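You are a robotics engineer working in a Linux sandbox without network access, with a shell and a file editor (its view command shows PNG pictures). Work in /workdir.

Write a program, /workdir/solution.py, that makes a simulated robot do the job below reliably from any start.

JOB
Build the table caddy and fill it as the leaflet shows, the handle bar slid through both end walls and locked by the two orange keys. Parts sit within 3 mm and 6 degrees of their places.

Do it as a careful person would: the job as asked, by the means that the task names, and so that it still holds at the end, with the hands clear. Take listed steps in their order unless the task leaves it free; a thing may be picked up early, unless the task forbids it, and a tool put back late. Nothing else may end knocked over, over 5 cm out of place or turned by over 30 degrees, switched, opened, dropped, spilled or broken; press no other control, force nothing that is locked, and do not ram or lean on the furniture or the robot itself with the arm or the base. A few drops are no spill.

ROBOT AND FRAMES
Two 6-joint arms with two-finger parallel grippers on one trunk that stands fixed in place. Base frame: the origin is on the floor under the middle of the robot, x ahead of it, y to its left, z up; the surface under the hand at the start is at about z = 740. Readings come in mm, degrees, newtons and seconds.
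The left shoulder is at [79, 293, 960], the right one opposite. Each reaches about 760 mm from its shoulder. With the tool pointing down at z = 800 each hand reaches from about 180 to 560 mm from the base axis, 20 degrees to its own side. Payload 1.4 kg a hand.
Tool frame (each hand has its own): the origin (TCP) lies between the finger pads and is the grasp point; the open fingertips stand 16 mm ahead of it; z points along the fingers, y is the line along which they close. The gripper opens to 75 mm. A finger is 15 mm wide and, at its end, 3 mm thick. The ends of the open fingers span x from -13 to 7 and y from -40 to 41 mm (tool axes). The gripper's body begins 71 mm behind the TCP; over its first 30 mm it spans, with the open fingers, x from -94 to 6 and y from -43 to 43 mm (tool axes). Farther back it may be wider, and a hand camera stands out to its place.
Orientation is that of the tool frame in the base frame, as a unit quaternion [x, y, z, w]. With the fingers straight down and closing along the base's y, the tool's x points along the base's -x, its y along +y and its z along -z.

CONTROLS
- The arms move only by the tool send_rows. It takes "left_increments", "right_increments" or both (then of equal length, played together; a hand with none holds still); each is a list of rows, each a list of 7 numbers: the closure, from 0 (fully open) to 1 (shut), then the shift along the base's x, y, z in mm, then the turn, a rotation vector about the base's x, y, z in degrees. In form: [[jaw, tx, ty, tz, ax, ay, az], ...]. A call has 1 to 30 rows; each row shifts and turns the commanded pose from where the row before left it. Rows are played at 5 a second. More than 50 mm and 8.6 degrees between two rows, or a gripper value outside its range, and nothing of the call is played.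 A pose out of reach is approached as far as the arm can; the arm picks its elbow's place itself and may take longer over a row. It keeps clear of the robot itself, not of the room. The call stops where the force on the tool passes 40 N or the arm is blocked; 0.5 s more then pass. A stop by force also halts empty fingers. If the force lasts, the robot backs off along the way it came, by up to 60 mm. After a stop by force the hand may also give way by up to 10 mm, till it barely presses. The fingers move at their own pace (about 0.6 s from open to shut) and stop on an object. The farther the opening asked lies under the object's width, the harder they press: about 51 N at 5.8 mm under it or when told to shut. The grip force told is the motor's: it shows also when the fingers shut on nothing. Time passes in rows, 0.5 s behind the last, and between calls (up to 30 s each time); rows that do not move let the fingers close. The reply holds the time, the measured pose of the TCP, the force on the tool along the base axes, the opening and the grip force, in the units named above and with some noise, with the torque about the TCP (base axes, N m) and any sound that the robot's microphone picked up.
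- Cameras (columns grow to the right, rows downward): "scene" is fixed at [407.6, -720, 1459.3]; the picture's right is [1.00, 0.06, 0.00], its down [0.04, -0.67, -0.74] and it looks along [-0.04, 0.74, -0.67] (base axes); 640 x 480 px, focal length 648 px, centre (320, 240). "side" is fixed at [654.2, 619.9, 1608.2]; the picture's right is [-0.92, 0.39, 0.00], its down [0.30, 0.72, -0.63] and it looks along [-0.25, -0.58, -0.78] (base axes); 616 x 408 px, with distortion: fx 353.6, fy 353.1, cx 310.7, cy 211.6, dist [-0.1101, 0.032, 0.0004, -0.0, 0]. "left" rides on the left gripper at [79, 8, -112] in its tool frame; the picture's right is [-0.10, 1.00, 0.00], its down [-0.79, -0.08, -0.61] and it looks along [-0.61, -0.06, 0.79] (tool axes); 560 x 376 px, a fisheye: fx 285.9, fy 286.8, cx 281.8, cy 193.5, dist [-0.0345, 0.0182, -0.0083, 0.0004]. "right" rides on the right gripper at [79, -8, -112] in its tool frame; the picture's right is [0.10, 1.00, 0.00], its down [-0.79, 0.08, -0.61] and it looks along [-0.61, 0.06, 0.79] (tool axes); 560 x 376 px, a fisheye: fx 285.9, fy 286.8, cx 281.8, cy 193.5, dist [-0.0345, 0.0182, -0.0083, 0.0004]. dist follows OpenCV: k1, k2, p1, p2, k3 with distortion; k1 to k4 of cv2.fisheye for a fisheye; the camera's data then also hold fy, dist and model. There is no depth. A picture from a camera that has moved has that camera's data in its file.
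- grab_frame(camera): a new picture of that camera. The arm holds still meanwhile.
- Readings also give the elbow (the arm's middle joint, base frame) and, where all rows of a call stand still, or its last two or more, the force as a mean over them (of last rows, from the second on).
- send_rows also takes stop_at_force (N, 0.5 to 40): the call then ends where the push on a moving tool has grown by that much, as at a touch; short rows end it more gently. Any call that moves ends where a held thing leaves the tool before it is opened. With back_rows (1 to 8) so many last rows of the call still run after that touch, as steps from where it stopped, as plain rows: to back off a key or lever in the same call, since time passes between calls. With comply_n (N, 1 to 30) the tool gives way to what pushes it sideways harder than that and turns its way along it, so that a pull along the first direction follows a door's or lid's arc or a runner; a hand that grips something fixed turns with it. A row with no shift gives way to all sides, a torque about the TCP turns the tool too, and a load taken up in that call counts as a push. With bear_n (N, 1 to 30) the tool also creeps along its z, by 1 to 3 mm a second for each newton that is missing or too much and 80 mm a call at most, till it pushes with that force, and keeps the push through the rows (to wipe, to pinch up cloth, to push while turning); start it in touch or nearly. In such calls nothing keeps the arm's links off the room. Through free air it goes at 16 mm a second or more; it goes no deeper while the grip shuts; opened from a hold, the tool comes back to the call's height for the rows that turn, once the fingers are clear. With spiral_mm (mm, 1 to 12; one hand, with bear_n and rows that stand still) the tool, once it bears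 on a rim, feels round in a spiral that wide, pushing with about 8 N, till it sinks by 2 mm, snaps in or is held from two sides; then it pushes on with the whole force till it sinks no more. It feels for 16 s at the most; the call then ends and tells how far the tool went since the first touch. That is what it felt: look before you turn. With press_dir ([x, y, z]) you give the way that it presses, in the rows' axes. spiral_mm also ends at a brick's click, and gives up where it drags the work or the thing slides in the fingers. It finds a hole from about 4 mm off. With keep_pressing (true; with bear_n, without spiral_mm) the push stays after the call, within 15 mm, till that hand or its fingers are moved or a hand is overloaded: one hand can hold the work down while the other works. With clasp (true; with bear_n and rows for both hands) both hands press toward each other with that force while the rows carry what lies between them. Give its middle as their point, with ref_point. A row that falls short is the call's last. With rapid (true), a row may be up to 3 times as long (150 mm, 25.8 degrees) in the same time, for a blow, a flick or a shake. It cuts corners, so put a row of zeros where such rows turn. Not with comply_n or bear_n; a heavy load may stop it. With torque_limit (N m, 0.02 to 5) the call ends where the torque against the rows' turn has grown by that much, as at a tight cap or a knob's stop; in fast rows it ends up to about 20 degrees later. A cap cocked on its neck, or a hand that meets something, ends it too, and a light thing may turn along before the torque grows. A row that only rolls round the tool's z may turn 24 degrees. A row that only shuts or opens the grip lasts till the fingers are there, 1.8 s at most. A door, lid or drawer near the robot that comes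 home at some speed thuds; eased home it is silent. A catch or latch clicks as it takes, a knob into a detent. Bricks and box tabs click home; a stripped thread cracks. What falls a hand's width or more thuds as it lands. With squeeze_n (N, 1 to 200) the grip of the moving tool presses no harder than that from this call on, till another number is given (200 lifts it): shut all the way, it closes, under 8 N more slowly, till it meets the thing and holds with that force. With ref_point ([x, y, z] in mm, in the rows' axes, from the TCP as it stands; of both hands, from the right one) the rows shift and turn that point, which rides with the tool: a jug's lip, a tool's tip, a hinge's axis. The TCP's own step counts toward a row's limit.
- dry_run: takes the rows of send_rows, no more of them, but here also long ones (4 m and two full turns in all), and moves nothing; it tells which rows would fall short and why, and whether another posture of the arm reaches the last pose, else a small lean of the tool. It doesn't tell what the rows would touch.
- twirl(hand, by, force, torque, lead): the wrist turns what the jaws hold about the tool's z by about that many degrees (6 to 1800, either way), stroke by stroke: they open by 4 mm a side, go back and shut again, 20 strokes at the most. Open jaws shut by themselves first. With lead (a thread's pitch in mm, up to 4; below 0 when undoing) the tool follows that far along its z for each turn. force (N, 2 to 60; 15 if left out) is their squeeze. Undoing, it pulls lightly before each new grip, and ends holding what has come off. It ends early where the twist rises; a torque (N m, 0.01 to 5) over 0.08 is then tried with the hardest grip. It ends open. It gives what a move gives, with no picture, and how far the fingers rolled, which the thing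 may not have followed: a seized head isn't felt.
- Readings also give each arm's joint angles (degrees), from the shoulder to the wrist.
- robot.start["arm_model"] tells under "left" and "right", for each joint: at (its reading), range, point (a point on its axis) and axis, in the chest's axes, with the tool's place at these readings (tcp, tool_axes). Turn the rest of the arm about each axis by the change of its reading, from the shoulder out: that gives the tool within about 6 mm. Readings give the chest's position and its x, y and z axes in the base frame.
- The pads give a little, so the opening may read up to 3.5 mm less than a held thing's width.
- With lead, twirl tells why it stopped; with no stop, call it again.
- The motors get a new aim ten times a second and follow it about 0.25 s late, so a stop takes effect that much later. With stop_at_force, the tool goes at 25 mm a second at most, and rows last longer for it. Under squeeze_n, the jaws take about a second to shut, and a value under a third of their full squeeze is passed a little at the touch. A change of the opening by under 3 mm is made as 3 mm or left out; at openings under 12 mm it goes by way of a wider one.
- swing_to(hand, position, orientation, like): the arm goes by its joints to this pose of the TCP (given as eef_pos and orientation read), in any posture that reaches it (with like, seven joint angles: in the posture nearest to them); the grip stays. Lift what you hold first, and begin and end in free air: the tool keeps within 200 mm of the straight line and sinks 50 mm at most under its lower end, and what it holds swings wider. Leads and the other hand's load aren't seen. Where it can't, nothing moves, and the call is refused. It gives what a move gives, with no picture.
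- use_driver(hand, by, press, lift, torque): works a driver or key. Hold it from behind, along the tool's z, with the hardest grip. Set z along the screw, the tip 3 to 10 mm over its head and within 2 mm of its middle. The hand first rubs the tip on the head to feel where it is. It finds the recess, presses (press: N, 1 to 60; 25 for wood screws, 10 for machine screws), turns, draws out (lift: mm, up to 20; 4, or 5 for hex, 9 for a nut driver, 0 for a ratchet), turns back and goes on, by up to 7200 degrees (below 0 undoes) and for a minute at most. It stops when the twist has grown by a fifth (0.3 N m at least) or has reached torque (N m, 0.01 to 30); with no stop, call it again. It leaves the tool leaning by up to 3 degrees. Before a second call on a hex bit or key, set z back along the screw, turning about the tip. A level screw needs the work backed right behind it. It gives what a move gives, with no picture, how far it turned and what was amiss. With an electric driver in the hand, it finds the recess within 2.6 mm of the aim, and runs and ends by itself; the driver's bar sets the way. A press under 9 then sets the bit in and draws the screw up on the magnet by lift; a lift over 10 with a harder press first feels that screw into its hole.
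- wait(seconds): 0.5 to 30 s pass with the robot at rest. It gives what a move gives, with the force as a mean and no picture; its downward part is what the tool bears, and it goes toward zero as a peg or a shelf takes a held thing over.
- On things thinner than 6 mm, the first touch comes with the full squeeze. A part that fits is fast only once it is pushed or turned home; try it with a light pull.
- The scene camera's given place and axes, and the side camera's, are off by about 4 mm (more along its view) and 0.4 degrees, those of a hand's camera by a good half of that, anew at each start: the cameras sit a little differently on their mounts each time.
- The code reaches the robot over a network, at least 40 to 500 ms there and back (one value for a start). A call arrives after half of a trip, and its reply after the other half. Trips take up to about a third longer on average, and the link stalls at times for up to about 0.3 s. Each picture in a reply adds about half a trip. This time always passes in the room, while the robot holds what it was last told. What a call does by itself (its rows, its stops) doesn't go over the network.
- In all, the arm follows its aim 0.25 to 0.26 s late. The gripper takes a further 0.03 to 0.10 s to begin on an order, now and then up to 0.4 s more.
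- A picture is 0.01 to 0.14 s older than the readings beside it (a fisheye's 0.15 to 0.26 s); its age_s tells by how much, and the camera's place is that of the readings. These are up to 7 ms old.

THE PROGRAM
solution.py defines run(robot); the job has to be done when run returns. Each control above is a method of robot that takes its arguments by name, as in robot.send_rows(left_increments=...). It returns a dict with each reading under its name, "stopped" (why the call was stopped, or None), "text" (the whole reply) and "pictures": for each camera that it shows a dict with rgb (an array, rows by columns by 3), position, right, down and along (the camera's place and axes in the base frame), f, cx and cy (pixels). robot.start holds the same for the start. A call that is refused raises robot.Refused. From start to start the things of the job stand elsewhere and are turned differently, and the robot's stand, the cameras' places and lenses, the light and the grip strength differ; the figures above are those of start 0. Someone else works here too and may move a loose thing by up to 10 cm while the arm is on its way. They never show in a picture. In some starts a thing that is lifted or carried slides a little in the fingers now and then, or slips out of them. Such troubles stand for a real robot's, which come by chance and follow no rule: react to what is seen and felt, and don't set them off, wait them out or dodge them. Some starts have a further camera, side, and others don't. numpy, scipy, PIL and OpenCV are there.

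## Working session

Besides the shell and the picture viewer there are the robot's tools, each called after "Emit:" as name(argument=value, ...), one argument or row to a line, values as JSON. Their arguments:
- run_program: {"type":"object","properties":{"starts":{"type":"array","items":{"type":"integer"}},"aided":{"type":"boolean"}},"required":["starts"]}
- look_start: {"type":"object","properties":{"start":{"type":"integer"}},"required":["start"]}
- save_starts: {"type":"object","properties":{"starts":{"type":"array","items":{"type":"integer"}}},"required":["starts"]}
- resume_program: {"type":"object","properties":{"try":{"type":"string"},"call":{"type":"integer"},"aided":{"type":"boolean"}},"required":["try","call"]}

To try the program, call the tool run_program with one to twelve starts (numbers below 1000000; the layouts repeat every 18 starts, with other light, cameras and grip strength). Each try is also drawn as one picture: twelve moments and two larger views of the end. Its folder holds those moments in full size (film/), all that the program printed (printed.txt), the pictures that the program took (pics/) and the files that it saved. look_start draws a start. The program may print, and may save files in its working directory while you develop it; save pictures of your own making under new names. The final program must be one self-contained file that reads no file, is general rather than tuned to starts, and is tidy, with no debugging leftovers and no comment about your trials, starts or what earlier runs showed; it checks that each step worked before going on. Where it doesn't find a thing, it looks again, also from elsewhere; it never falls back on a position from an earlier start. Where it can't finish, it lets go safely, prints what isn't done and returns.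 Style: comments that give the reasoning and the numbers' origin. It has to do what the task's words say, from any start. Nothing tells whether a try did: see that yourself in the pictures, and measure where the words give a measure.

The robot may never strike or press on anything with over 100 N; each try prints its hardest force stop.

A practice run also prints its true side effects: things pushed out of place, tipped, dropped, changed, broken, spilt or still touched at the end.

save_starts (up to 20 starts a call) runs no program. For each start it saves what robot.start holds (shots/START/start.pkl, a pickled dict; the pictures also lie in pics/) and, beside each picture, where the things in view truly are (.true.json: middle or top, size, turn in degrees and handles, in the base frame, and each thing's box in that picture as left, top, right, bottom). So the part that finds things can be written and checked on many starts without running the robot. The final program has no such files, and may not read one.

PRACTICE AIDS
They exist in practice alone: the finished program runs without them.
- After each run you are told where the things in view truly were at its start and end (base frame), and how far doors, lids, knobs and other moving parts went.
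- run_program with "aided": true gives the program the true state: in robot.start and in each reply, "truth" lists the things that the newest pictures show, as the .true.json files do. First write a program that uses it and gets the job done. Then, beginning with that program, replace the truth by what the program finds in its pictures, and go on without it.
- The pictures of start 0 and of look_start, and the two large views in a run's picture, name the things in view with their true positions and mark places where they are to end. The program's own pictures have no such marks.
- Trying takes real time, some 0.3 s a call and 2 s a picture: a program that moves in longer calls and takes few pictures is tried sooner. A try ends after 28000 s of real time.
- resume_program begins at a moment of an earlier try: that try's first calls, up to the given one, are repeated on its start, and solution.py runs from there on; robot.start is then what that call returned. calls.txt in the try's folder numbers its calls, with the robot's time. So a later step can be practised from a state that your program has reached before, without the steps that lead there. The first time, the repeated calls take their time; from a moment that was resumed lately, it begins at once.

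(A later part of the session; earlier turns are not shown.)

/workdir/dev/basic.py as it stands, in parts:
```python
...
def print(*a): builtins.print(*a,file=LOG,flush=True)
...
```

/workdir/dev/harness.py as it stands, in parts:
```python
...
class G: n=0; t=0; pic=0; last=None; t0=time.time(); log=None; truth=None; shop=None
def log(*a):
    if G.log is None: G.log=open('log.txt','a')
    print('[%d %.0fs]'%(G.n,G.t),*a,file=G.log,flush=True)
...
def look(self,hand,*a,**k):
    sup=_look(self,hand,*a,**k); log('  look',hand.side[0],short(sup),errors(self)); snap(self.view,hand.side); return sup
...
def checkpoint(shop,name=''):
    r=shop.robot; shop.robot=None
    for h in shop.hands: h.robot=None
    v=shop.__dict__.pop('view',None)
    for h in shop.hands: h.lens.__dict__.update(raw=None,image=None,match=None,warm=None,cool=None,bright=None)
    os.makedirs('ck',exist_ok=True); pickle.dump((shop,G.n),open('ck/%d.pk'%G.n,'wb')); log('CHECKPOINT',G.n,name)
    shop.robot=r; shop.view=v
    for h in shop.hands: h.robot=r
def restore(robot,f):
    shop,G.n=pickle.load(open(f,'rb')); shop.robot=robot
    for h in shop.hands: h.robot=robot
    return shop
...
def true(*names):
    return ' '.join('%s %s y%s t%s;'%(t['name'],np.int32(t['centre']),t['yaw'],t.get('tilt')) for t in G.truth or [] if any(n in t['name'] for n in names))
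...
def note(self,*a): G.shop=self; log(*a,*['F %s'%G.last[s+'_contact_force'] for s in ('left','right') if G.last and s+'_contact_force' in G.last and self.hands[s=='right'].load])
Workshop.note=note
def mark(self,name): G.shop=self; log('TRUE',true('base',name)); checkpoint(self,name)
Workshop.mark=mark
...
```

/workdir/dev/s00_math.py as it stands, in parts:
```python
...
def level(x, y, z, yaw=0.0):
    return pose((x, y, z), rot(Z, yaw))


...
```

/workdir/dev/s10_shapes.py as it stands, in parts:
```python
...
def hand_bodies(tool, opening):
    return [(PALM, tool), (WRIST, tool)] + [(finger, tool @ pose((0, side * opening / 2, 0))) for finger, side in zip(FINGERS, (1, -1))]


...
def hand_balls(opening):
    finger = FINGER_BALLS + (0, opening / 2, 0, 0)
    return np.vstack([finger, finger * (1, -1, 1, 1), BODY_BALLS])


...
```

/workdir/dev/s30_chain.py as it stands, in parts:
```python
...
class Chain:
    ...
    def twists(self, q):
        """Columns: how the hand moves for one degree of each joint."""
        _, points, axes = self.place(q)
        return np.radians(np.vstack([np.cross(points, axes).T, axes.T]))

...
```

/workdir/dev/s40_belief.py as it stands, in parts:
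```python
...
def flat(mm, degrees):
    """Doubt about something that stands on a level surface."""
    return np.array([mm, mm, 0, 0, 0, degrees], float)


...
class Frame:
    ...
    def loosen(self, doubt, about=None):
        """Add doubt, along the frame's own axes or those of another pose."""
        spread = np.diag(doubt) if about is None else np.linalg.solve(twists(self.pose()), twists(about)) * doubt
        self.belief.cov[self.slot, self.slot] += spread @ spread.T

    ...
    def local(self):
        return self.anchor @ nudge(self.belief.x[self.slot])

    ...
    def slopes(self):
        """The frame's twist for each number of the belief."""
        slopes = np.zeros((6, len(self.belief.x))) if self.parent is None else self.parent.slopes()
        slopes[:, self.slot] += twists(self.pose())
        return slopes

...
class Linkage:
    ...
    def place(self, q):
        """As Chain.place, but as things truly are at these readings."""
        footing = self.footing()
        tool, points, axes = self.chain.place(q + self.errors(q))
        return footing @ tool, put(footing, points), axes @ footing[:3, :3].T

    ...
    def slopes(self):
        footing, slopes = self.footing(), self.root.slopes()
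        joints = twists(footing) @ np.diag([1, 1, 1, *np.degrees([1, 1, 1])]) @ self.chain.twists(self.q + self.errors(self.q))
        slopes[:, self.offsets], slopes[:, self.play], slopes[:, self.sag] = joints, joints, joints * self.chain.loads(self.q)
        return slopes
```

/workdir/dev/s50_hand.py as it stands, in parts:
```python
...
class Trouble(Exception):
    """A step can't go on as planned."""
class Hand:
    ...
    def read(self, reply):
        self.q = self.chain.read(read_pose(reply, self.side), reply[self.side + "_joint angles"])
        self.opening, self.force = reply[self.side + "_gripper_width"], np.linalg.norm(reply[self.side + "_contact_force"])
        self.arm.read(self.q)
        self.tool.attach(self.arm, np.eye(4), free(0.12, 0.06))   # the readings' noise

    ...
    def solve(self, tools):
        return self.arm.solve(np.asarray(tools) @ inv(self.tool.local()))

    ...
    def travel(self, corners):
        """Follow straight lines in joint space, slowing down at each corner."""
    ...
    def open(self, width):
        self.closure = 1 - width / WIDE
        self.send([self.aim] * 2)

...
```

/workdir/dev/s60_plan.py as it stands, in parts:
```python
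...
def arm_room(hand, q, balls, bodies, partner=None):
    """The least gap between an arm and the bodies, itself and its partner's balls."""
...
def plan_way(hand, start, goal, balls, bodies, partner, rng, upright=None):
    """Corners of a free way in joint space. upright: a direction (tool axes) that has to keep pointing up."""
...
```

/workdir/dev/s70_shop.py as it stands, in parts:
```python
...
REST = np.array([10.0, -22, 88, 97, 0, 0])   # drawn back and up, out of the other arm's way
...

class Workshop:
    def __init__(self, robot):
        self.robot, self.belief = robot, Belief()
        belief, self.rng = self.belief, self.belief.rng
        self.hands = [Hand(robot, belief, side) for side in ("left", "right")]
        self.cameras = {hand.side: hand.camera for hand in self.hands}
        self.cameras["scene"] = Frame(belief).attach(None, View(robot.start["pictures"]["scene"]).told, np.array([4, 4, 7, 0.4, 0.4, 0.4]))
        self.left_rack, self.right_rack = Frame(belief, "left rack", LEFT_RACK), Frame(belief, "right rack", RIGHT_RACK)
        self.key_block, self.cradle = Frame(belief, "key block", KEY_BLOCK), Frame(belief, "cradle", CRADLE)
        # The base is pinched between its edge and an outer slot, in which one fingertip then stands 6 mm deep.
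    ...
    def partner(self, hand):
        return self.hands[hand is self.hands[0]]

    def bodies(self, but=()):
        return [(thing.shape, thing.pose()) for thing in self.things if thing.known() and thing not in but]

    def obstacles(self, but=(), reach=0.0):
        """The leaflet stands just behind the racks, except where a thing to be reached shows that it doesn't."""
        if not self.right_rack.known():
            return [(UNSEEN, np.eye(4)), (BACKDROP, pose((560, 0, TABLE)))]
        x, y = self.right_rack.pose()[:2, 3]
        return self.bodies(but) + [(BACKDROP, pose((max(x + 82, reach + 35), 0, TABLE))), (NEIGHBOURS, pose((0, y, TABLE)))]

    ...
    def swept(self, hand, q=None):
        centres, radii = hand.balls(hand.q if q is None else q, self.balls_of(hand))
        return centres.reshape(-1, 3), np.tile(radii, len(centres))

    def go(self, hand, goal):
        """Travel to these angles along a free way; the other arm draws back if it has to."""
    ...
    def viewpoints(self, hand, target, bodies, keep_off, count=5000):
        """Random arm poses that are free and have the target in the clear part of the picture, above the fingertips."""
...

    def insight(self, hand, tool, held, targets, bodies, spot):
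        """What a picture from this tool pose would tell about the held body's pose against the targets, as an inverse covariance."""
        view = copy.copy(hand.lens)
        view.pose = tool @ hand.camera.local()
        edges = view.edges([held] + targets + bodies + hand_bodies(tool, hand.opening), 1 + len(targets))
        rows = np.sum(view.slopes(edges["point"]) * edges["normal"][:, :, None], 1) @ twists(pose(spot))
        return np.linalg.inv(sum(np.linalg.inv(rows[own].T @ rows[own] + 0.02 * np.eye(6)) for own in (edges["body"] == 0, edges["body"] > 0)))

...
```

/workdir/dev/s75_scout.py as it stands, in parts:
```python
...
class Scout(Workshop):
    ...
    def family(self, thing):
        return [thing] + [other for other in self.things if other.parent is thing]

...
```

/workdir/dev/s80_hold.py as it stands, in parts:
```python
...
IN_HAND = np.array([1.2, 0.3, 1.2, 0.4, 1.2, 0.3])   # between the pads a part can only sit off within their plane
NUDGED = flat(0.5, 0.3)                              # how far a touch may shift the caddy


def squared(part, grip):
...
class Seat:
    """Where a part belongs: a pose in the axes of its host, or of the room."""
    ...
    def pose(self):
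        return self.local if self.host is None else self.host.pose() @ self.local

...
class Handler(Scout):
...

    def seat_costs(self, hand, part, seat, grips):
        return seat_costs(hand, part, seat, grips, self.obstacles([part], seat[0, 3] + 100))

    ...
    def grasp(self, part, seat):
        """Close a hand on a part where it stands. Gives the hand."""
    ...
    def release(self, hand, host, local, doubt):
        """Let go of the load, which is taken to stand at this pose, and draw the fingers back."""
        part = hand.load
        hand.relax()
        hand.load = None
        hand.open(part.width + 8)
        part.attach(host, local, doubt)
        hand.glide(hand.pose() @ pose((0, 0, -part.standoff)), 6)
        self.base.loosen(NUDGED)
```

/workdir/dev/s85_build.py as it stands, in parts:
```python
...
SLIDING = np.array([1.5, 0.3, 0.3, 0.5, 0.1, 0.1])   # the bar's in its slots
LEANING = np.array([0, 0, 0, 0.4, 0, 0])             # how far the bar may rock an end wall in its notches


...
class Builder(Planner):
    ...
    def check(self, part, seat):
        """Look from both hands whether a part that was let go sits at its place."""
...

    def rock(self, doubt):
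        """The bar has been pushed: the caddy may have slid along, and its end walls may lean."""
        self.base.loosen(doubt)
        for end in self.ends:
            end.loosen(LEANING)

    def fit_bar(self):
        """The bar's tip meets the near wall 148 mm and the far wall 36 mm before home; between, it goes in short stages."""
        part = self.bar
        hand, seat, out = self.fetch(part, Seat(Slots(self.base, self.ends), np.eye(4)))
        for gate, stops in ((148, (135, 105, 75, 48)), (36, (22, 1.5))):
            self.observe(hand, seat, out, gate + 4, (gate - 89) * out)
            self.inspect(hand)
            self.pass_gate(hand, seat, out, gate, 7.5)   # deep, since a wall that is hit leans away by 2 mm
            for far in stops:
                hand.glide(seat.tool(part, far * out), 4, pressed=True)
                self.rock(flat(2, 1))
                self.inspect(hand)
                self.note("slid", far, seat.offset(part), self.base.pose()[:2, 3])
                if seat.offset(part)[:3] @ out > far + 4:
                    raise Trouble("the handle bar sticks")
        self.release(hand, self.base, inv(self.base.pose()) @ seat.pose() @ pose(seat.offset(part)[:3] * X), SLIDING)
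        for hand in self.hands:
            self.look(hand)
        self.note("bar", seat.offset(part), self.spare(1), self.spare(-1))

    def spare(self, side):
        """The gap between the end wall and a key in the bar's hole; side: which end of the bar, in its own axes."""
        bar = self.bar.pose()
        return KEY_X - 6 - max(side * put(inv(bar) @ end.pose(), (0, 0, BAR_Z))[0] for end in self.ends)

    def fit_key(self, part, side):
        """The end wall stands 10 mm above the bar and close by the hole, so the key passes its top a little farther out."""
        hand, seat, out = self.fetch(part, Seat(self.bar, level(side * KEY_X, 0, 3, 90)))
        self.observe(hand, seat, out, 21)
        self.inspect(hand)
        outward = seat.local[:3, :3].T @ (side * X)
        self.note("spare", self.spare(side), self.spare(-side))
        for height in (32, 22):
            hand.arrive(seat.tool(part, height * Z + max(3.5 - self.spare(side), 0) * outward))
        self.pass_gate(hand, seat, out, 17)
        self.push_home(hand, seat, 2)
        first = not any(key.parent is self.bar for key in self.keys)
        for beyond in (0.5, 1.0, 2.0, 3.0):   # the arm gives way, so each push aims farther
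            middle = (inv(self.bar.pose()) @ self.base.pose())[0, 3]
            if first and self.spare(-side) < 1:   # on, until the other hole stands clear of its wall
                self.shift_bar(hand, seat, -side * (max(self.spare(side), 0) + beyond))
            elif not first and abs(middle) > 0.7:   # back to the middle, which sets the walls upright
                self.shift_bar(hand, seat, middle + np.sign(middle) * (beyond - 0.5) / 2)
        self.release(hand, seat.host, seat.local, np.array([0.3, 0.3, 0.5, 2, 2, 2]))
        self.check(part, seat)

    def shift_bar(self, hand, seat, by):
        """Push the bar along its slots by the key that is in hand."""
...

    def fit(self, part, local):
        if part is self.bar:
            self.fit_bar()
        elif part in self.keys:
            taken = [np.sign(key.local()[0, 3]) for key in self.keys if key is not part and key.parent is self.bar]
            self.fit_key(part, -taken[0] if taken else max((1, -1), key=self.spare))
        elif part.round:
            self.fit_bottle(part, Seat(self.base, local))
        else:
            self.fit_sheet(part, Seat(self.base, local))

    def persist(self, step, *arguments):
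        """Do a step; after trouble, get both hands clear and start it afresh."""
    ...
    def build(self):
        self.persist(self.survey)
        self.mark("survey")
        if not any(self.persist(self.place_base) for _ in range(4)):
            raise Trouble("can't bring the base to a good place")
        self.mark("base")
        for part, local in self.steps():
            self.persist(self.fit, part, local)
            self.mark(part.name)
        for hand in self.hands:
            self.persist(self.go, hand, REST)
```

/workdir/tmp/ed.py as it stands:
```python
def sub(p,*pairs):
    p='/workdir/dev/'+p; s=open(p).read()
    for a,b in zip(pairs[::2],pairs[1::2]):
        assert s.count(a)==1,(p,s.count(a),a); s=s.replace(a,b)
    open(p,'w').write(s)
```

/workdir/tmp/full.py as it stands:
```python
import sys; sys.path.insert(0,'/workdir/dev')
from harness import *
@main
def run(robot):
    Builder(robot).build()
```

View /workdir/tmp/m.png

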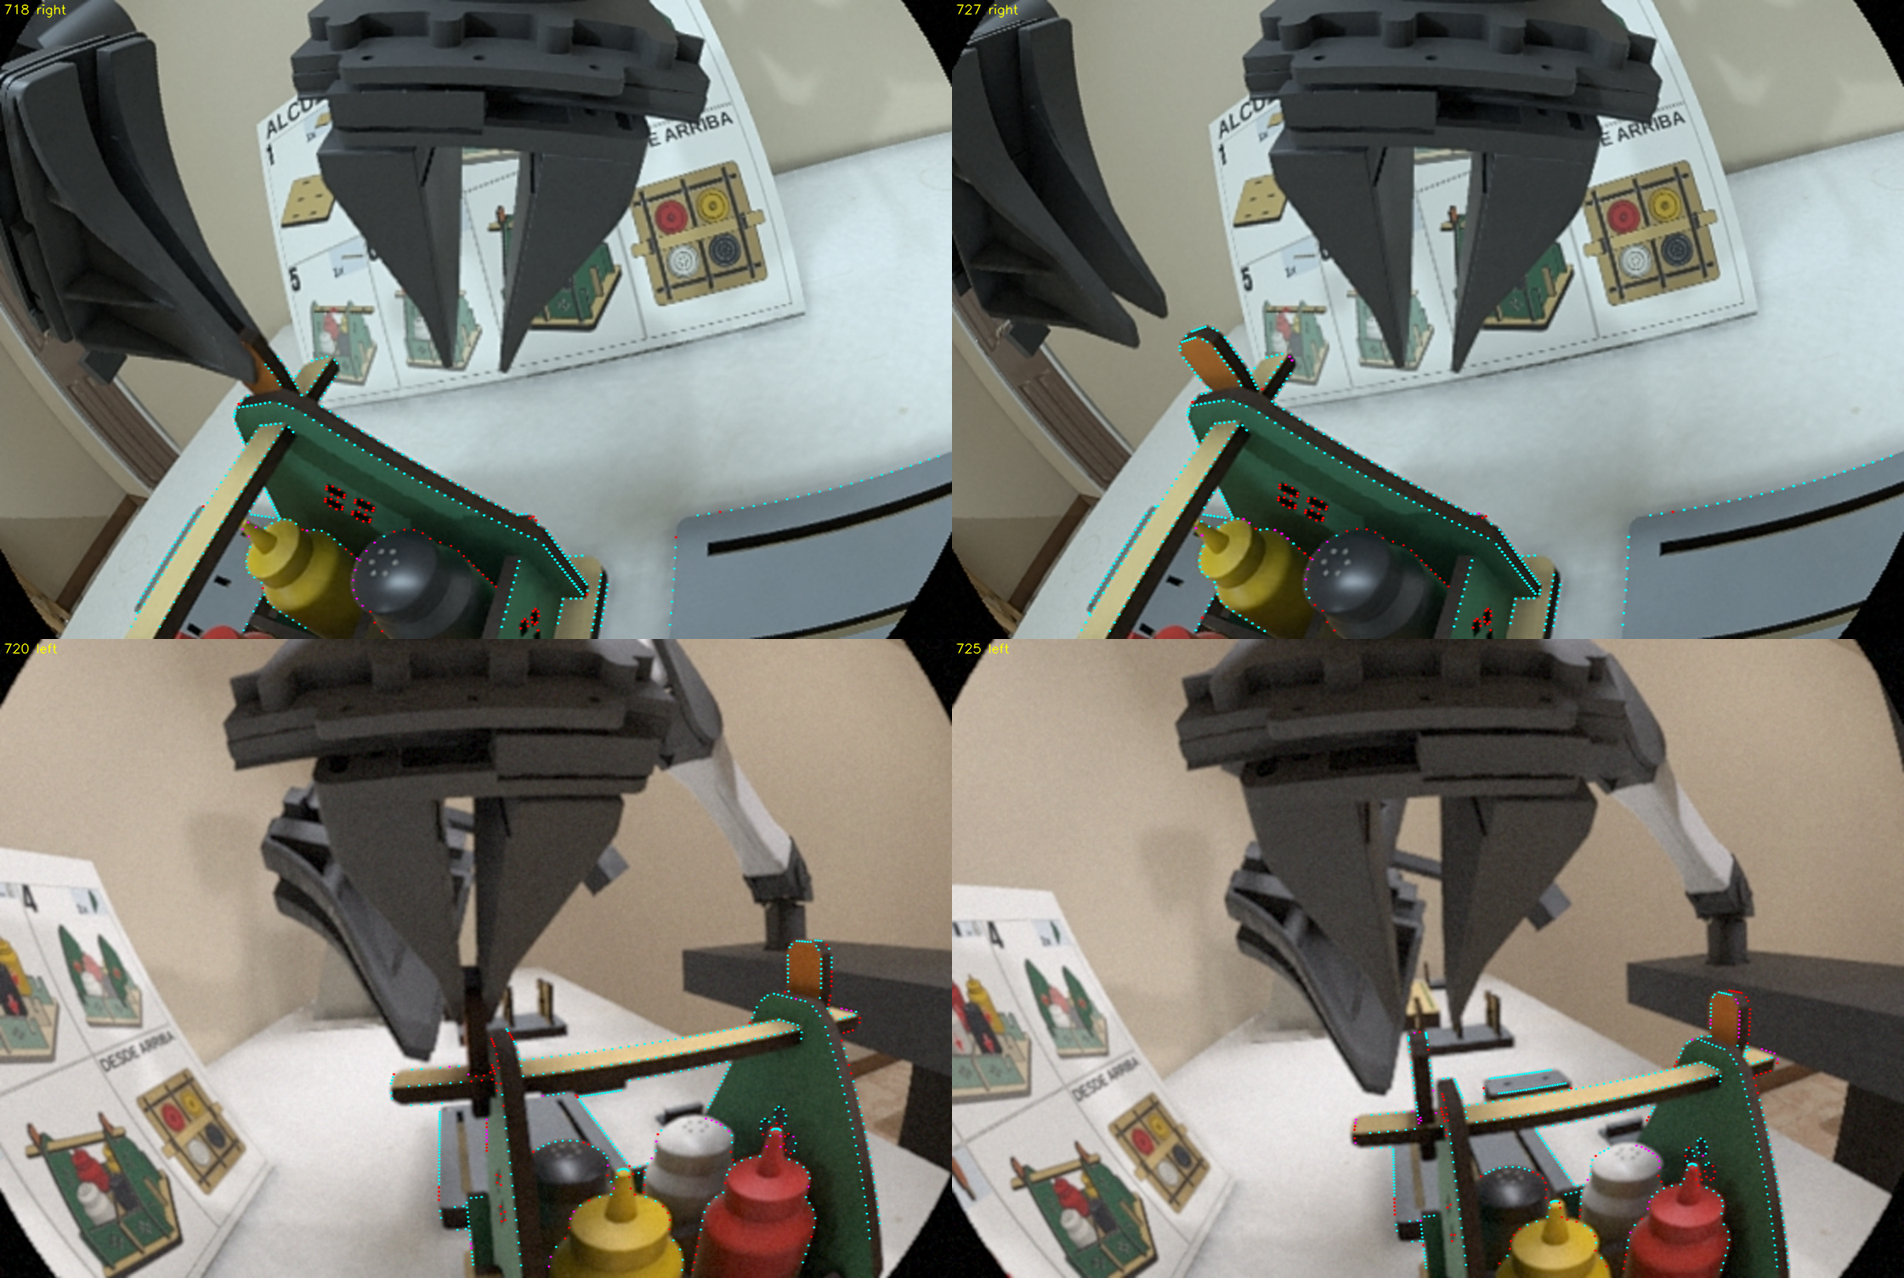

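```bash
cd /workdir; export OMP_NUM_THREADS=1; python - <<'E'
import sys; sys.path.insert(0,'tmp')
from ed import sub
s=open('dev/s70_shop.py').read()
i=s.index('    def insight(')
s=s[:i]+'''    def insight(self, hand, tool, first, second, rest, spot):
        """What a picture from this tool pose would tell about the first bodies against the second, as an inverse covariance at `spot`."""
        view = copy.copy(hand.lens)
        view.pose = tool @ hand.camera.local()
        edges = view.edges(first + second + rest + hand_bodies(tool, hand.opening), len(first + second))
        rows = np.sum(view.slopes(edges["point"]) * edges["normal"][:, :, None], 1) @ twists(pose(spot))
        own = edges["body"] < len(first)
        return np.linalg.inv(sum(np.linalg.inv(part.T @ part + 0.02 * np.eye(6)) for part in (rows[own], rows[~own])))

    def vantage(self, hand, target, doubt, keep_off):
        """Bring a hand's camera to the view of the target that leaves the least doubt(tool pose), clear of the balls `keep_off`."""
        other = self.partner(hand)
        bodies, balls = self.obstacles([other.load]), hand_balls(hand.opening)
        options = self.viewpoints(hand, target, bodies, keep_off)
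        eyes = (hand.arm.place(options)[0] @ hand.camera.local())[:, :3, 3] - target
        options = options[np.argsort(np.linalg.norm(eyes, axis=1) + 0.5 * eyes[:, 2] + self.rng.uniform(0, 90, len(eyes)))[:28]]
        if arm_room(hand, hand.q, balls, bodies, keep_off)[0] > 7:
            options = np.vstack([options, hand.q])
        costs = [doubt(hand.arm.place(q)[0]) * (1 if np.array_equal(q, hand.q) else 1.2 + np.abs(q - hand.q).max() / 600) for q in options]
        for q in options[np.argsort(costs)[:6]]:
            if np.array_equal(q, hand.q):
                return
            way = plan_way(hand, hand.q, q, balls, bodies, self.swept(other), self.rng)
            if way:
                return hand.travel(way)
        self.go(hand, REST)

    def watch(self, worker, tools, spot, out, targets):
        """Bring the other hand's camera to where it best shows the worker's load (with the tool at tools[0]) against the targets.

        It keeps clear of the worker at all these tool poses. What counts is the fit at `spot`, across the direction `out`."""
        hand, load = self.partner(worker), worker.load
        held, seen, rest = [(load.shape, tools[0] @ load.local())], placed(targets), self.bodies([load, *targets])
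        # seen along its side, a glossy bottle mirrors what lies round it
        known = self.insight(worker, tools[0], held, seen, rest, spot) * (0.02 if load.round else 1) + 0.1 * np.eye(6)
        rest, weights = rest + hand_bodies(tools[0], worker.opening), np.r_[1 - 0.6 * out ** 2, 0.3 + 0.2 * out ** 2]

        def doubt(tool):
            return np.sqrt(weights @ np.diag(np.linalg.inv(known + self.insight(hand, tool, held, seen, rest, spot))))

        self.vantage(hand, spot, doubt, self.swept(worker, np.vstack([worker.solve(tools), worker.q])))
'''
open('dev/s70_shop.py','w').write(s)
sub('s70_shop.py',
'''class Workshop:
''','''def placed(things):
    return [(thing.shape, thing.pose()) for thing in things]


class Workshop:
''',
'''        return [(thing.shape, thing.pose()) for thing in self.things if thing.known() and thing not in but]''',
'''        return placed(thing for thing in self.things if thing.known() and thing not in but)''')
sub('s80_hold.py',
'''NUDGED = flat(0.5, 0.3)                              # how far a touch may shift the caddy
''','''NUDGED = flat(0.5, 0.3)                              # how far a touch may shift the caddy
LEANING = np.array([0, 0, 0, 0.4, 0, 0])             # how far the bar may rock an end wall in its notches
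''',
'''    def seat_costs(self, hand, part, seat, grips):''','''    def disturb(self, doubt=NUDGED):
        """The caddy has been touched: it may have slid along, and the bar's friction may keep its end walls leaning."""
        self.base.loosen(doubt)
        for end in self.ends:
            if end.parent is self.base and self.bar.pose()[2, 3] > TABLE + 100:
                end.loosen(LEANING)

    def seat_costs(self, hand, part, seat, grips):''',
'''        self.base.loosen(NUDGED)''','''        self.disturb()''')
s=open('dev/s85_build.py').read()
s=s.replace('self.base.loosen(NUDGED)','self.disturb()').replace('self.rock(','self.disturb(')
open('dev/s85_build.py','w').write(s)
sub('s85_build.py',
'''LEANING = np.array([0, 0, 0, 0.4, 0, 0])             # how far the bar may rock an end wall in its notches
''','''IN_HOLE = np.array([0.3, 0.3, 0.5, 2, 2, 2])         # a key's in the bar
''',
'''    def rock(self, doubt):
        """The bar has been pushed: the caddy may have slid along, and its end walls may lean."""
        self.base.loosen(doubt)
        for end in self.ends:
            end.loosen(LEANING)

''','',
'''        first = not any(key.parent is self.bar for key in self.keys)
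        for beyond in (0.5, 1.0, 2.0, 3.0):   # the arm gives way, so each push aims farther
            middle = (inv(self.bar.pose()) @ self.base.pose())[0, 3]
            if first and self.spare(-side) < 1:   # on, until the other hole stands clear of its wall
                self.shift_bar(hand, seat, -side * (max(self.spare(side), 0) + beyond))
            elif not first and abs(middle) > 0.7:   # back to the middle, which sets the walls upright
                self.shift_bar(hand, seat, middle + np.sign(middle) * (beyond - 0.5) / 2)
        self.release(hand, seat.host, seat.local, np.array([0.3, 0.3, 0.5, 2, 2, 2]))
        self.check(part, seat)
''','''        if not any(key.parent is self.bar for key in self.keys):
            for beyond in (0.5, 1.0, 2.0, 3.0):   # on, until the other hole stands clear of its wall; the arm gives way
                if self.spare(-side) < 0.5:
                    self.shift_bar(hand, seat, -side * (max(self.spare(side), 0) + beyond))
        elif abs(self.off_centre()) > 0.7:   # back to the middle, which sets the walls upright
            self.shift_bar(hand, seat, -self.off_centre() - 0.7 * np.sign(self.off_centre()))
        self.release(hand, seat.host, seat.local, IN_HOLE)
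        self.bar.loosen(SLIDING * 0.5)
        self.check(part, seat)

    def off_centre(self):
        """How far the bar is from the caddy's middle, along its own x."""
        return -(inv(self.bar.pose()) @ self.base.pose())[0, 3]
''',
'''    def fit(self, part, local):''','''    def review(self):
        """Look at the caddy from both hands, each from where the bar's place over the base shows best."""
        upper, lower, bar = self.family(self.bar), [self.base, *self.walls, self.cross], self.bar.pose()
        first, second, rest = placed(upper), placed(lower), self.bodies(upper + lower)
        self.bar.loosen(SLIDING)
        self.disturb()
        for hand in self.hands:
            def doubt(tool):
                return np.sqrt(bar[:3, 0] @ np.linalg.inv(self.insight(hand, tool, first, second, rest, bar[:3, 3]))[:3, :3] @ bar[:3, 0])

            self.vantage(hand, bar[:3, 3] - 50 * Z, doubt, self.swept(self.partner(hand)))
            self.look(hand)
        self.note("review", round(self.off_centre(), 1), self.bar.doubt(self.base))

    def centre_bar(self):
        """Leaning walls let the locked bar sit up to 3.3 mm off the middle. It is pushed back by a key."""
        key = self.keys[-1]
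        for beyond in (0.5, 1.0, 1.5, 2.0):
            self.review()
            if abs(self.off_centre()) < 1.4:
                return
            seat = Seat(self.bar, key.anchor)
            hand = self.grasp(key, seat)
            self.shift_bar(hand, seat, -self.off_centre() - beyond * np.sign(self.off_centre()))
            self.release(hand, seat.host, seat.local, IN_HOLE)
        raise Trouble("the handle bar doesn't stay in the middle")

    def fit(self, part, local):''',
'''            self.mark(part.name)
''','''            self.mark(part.name)
        self.persist(self.centre_bar)
        self.mark("centred")
''')
sub('harness.py',
'''def mark(self,name): G.shop=self; log('TRUE',true('base',name)); checkpoint(self,name)''',
'''def audit():
    """true places in the true base's axes"""
    T={}
    b=[t for t in G.truth or [] if 'caddy base' in t['name']]
    if not b: return ''
    B=level(*b[0]['centre'],b[0]['yaw'])
    return ' '.join('%s %s;'%(t['name'][:6],np.round(put(inv(B),t['centre']),0).astype(int).tolist()) for t in G.truth if t is not b[0] and np.abs(put(inv(B),t['centre'])[:2]).max()<75)
def mark(self,name): G.shop=self; log('TRUE',true('base',name),audit() if name in('centred','key') else ''); checkpoint(self,name)''')
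E
cat > solution.py <<'E'
import sys; sys.path.insert(0,'/workdir/dev')
from harness import *
@main
def run(robot):
    w=restore(robot,'/workdir/runs/026_start5/ck/727.pk')
    w.persist(w.centre_bar); w.mark('centred')
    for hand in w.hands: w.go(hand,REST)
E
python -c "
import sys; sys.path.insert(0,'dev'); import harness"; ls runs/026_start5/ck; tail -3 runs/026_start5/calls.txt | cut -c1-150
```

```text
102.pk
181.pk
20.pk
230.pk
281.pk
343.pk
37.pk
388.pk
424.pk
463.pk
513.pk
597.pk
662.pk
71.pk
727.pk
727 1072.3 s grab_frame
728 1077.1 s send_rows
729 1081.3 s send_rows
```

```bash
cd /workdir; cp tmp/full.py solution.py
cat > tmp/sum.py <<'E'
"""short summary of run logs: python tmp/sum.py runs/027*"""
import sys,re
for d in sys.argv[1:]:
    L=open(d+'/log.txt').read().split('\n'); print('==',d); gates=0; line=''
    for l in L:
        if ' gate ' in l: gates+=1
        m=re.match(r'\[(\d+) (\d+)s\] CHECKPOINT \d+ (.*)',l)
        if m: line+='%s@%s(%d) '%(m[3][:5],m[1],gates); gates=0
        if re.search('TROUBLE|STOPPED|SLID|review|Error|Trouble|real |sound|hear|reach|refit|move base|pushed|LOST',l): print('  ',l[:150])
        if 'TRUE' in l and 'handle' in l and '; ' in l: last=l
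    print('  ',line)
E
```

```text
(no output)
```

Emit:
run_program(
  starts=[3,2,6,7],
  aided=true,
)

```text
start 3: the program ran to its end; ended at 580 s after 348 calls; force stops 0; side effects: cd red is still touched; picture: runs/027_start3/film.png
truly, at the start (base frame, mm): caddy base middle [480.0, 111.0, 746.0], turned -34.0 degrees; side wall middle [525.0, 300.0, 778.0], turned -90.0 degrees; side wall middle [615.0, 300.0, 778.0], turned -90.0 degrees; tabbed divider middle [570.0, 300.0, 778.0], turned -90.0 degrees; cross divider middle [525.0, -105.0, 770.0], turned -90.0 degrees; end wall middle [570.0, -105.0, 815.0], turned -90.0 degrees; end wall middle [615.0, -105.0, 815.0], turned -90.0 degrees; handle bar middle [425.0, -80.0, 758.0], turned -90.0 degrees; orange key middle [463.0, -245.0, 770.0], turned -90.0 degrees; orange key middle [507.0, -245.0, 770.0], turned -90.0 degrees; salt shaker middle [653.0, 84.0, 780.0], turned 158.0 degrees; pepper shaker middle [417.0, 509.0, 780.0], turned 44.0 degrees; sauce bottle middle [628.0, 473.0, 791.0], turned -154.0 degrees; mustard bottle middle [433.0, 304.0, 791.0], turned -62.0 degrees; red letter v middle [465.0, -490.0, 783.0], turned -90.0 degrees; red letter s middle [465.0, -550.0, 783.0], turned -90.0 degrees
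truly, at the end (base frame, mm): caddy base middle [380.0, 96.0, 746.0], turned -45.0 degrees; side wall middle [420.0, 136.0, 772.0], turned -45.0 degrees; side wall middle [341.0, 56.0, 772.0], turned -45.0 degrees; tabbed divider middle [380.0, 96.0, 772.0], turned -45.0 degrees; cross divider middle [380.0, 96.0, 776.0], turned -135.0 degrees; end wall middle [570.0, -105.0, 815.0], turned -90.0 degrees; end wall middle [615.0, -105.0, 815.0], turned -90.0 degrees; handle bar middle [425.0, -80.0, 758.0], turned -90.0 degrees; orange key middle [463.0, -245.0, 770.0], turned -90.0 degrees; orange key middle [507.0, -245.0, 770.0], turned -90.0 degrees; salt shaker middle [340.0, 96.0, 792.0], turned 84.0 degrees; pepper shaker middle [380.0, 56.0, 792.0], turned 15.0 degrees; sauce bottle middle [382.0, 139.0, 820.0], turned -138.0 degrees; mustard bottle middle [433.0, 304.0, 791.0], turned -62.0 degrees; red letter v middle [465.0, -490.0, 783.0], turned -90.0 degrees; leaflet middle [822.0, 38.0, 873.0], turned -96.0 degrees

start 2: the program ran to its end; ended at 1107 s after 746 calls; force stops 0; side effects: none; picture: runs/027_start2/film.png
truly, at the start (base frame, mm): caddy base middle [353.0, 31.0, 746.0], turned 130.0 degrees; side wall middle [475.0, 250.0, 778.0], turned -90.0 degrees; side wall middle [565.0, 250.0, 778.0], turned -90.0 degrees; tabbed divider middle [520.0, 250.0, 778.0], turned -90.0 degrees; cross divider middle [475.0, -155.0, 770.0], turned -90.0 degrees; end wall middle [520.0, -155.0, 815.0], turned -90.0 degrees; end wall middle [565.0, -155.0, 815.0], turned -90.0 degrees; handle bar middle [375.0, -130.0, 758.0], turned -90.0 degrees; orange key middle [413.0, -295.0, 770.0], turned -90.0 degrees;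 orange key middle [457.0, -295.0, 770.0], turned -90.0 degrees; salt shaker middle [546.0, 405.0, 780.0], turned 41.0 degrees; pepper shaker middle [622.0, 245.0, 780.0], turned 137.0 degrees; sauce bottle middle [357.0, 231.0, 791.0], turned 12.0 degrees; mustard bottle middle [398.0, 323.0, 791.0], turned -6.0 degrees; leaflet middle [708.0, -44.0, 873.0], turned -83.0 degrees
truly, at the end (base frame, mm): caddy base middle [361.0, 73.0, 746.0], turned 121.0 degrees; side wall middle [313.0, 44.0, 772.0], turned -59.0 degrees; side wall middle [409.0, 102.0, 772.0], turned -59.0 degrees; tabbed divider middle [361.0, 73.0, 772.0], turned -59.0 degrees; cross divider middle [361.0, 73.0, 776.0], turned 31.0 degrees; end wall middle [390.0, 25.0, 821.0], turned -149.0 degrees; end wall middle [332.0, 121.0, 821.0], turned -149.0 degrees; handle bar middle [362.0, 72.0, 877.0], turned -59.0 degrees; orange key middle [394.0, 19.0, 886.0], turned 31.0 degrees; orange key middle [329.0, 125.0, 886.0], turned 31.0 degrees; salt shaker middle [324.0, 83.0, 792.0], turned -78.0 degrees; pepper shaker middle [352.0, 35.0, 792.0], turned 73.0 degrees; sauce bottle middle [371.0, 113.0, 803.0], turned 88.0 degrees; mustard bottle middle [399.0, 64.0, 803.0], turned -21.0 degrees; red letter v middle [415.0, -540.0, 783.0], turned -90.0 degrees

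start 6: the program ran to its end; ended at 597 s after 360 calls; force stops 0; side effects: cd side0 is still touched; cd cross is still touched; picture: runs/027_start6/film.png
truly, at the start (base frame, mm): caddy base middle [347.0, -86.0, 746.0], turned 24.0 degrees; side wall middle [475.0, 150.0, 778.0], turned -90.0 degrees; side wall middle [565.0, 150.0, 778.0], turned -90.0 degrees; tabbed divider middle [520.0, 150.0, 778.0], turned -90.0 degrees; cross divider middle [475.0, -255.0, 770.0], turned -90.0 degrees; end wall middle [520.0, -255.0, 815.0], turned -90.0 degrees; end wall middle [565.0, -255.0, 815.0], turned -90.0 degrees; handle bar middle [375.0, -230.0, 758.0], turned -90.0 degrees; orange key middle [413.0, -395.0, 770.0], turned -90.0 degrees; orange key middle [457.0, -395.0, 770.0], turned -90.0 degrees; salt shaker middle [371.0, 67.0, 780.0], turned 128.0 degrees; pepper shaker middle [361.0, 362.0, 780.0], turned -102.0 degrees; sauce bottle middle [297.0, 112.0, 791.0], turned 7.0 degrees; mustard bottle middle [519.0, 315.0, 791.0], turned 80.0 degrees; leaflet middle [748.0, -121.0, 873.0], turned -76.0 degrees
truly, at the end (base frame, mm): caddy base middle [319.0, -32.0, 746.0], turned 74.0 degrees; side wall middle [373.0, -47.0, 772.0], turned -106.0 degrees; side wall middle [265.0, -17.0, 772.0], turned 74.0 degrees; tabbed divider middle [319.0, -32.0, 772.0], turned -106.0 degrees; cross divider middle [319.0, -32.0, 780.0], turned 164.0 degrees; end wall middle [520.0, -255.0, 815.0], turned -90.0 degrees; end wall middle [565.0, -255.0, 815.0], turned -90.0 degrees; handle bar middle [375.0, -230.0, 758.0], turned -90.0 degrees; orange key middle [413.0, -395.0, 770.0], turned -90.0 degrees; orange key middle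 [457.0, -395.0, 770.0], turned -90.0 degrees; salt shaker middle [384.0, 178.0, 781.0], turned 23.0 degrees; pepper shaker middle [361.0, 362.0, 780.0], turned -102.0 degrees; sauce bottle middle [297.0, 112.0, 791.0], turned 7.0 degrees; mustard bottle middle [519.0, 315.0, 791.0], turned 80.0 degrees; leaflet middle [748.0, -121.0, 873.0], turned -76.0 degrees

start 7: the program ran to its end; ended at 1065 s after 718 calls; force stops 0; side effects: none; picture: runs/027_start7/film.png
truly, at the start (base frame, mm): caddy base middle [470.0, 97.0, 746.0], turned 106.0 degrees; side wall middle [425.0, 300.0, 778.0], turned -90.0 degrees; side wall middle [515.0, 300.0, 778.0], turned -90.0 degrees; tabbed divider middle [470.0, 300.0, 778.0], turned -90.0 degrees; cross divider middle [425.0, -105.0, 770.0], turned -90.0 degrees; end wall middle [470.0, -105.0, 815.0], turned -90.0 degrees; end wall middle [515.0, -105.0, 815.0], turned -90.0 degrees; handle bar middle [325.0, -80.0, 758.0], turned -90.0 degrees; orange key middle [363.0, -245.0, 770.0], turned -90.0 degrees; orange key middle [407.0, -245.0, 770.0], turned -90.0 degrees; salt shaker middle [269.0, 480.0, 780.0], turned 68.0 degrees; pepper shaker middle [566.0, 234.0, 780.0], turned 6.0 degrees; sauce bottle middle [316.0, 140.0, 791.0], turned -169.0 degrees; mustard bottle middle [288.0, 359.0, 791.0], turned -95.0 degrees; red letter v middle [365.0, -490.0, 783.0], turned -90.0 degrees; red letter i middle [425.0, -490.0, 783.0], turned -90.0 degrees
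truly, at the end (base frame, mm): caddy base middle [285.0, 105.0, 746.0], turned 180.0 degrees; side wall middle [285.0, 49.0, 772.0], turned 0.0 degrees; side wall middle [285.0, 161.0, 772.0], turned 0.0 degrees; tabbed divider middle [285.0, 105.0, 772.0], turned 0.0 degrees; cross divider middle [285.0, 105.0, 776.0], turned -90.0 degrees; end wall middle [341.0, 104.0, 821.0], turned -90.0 degrees; end wall middle [229.0, 105.0, 821.0], turned -90.0 degrees; handle bar middle [286.0, 104.0, 877.0], turned 0.0 degrees; orange key middle [348.0, 104.0, 886.0], turned -90.0 degrees; orange key middle [223.0, 104.0, 886.0], turned -90.0 degrees; salt shaker middle [257.0, 76.0, 792.0], turned -37.0 degrees; pepper shaker middle [314.0, 78.0, 792.0], turned 5.0 degrees; sauce bottle middle [256.0, 133.0, 803.0], turned 131.0 degrees; mustard bottle middle [312.0, 133.0, 803.0], turned -80.0 degrees; red letter v middle [365.0, -490.0, 783.0], turned -90.0 degrees; red letter i middle [425.0, -490.0, 783.0], turned -90.0 degrees
```

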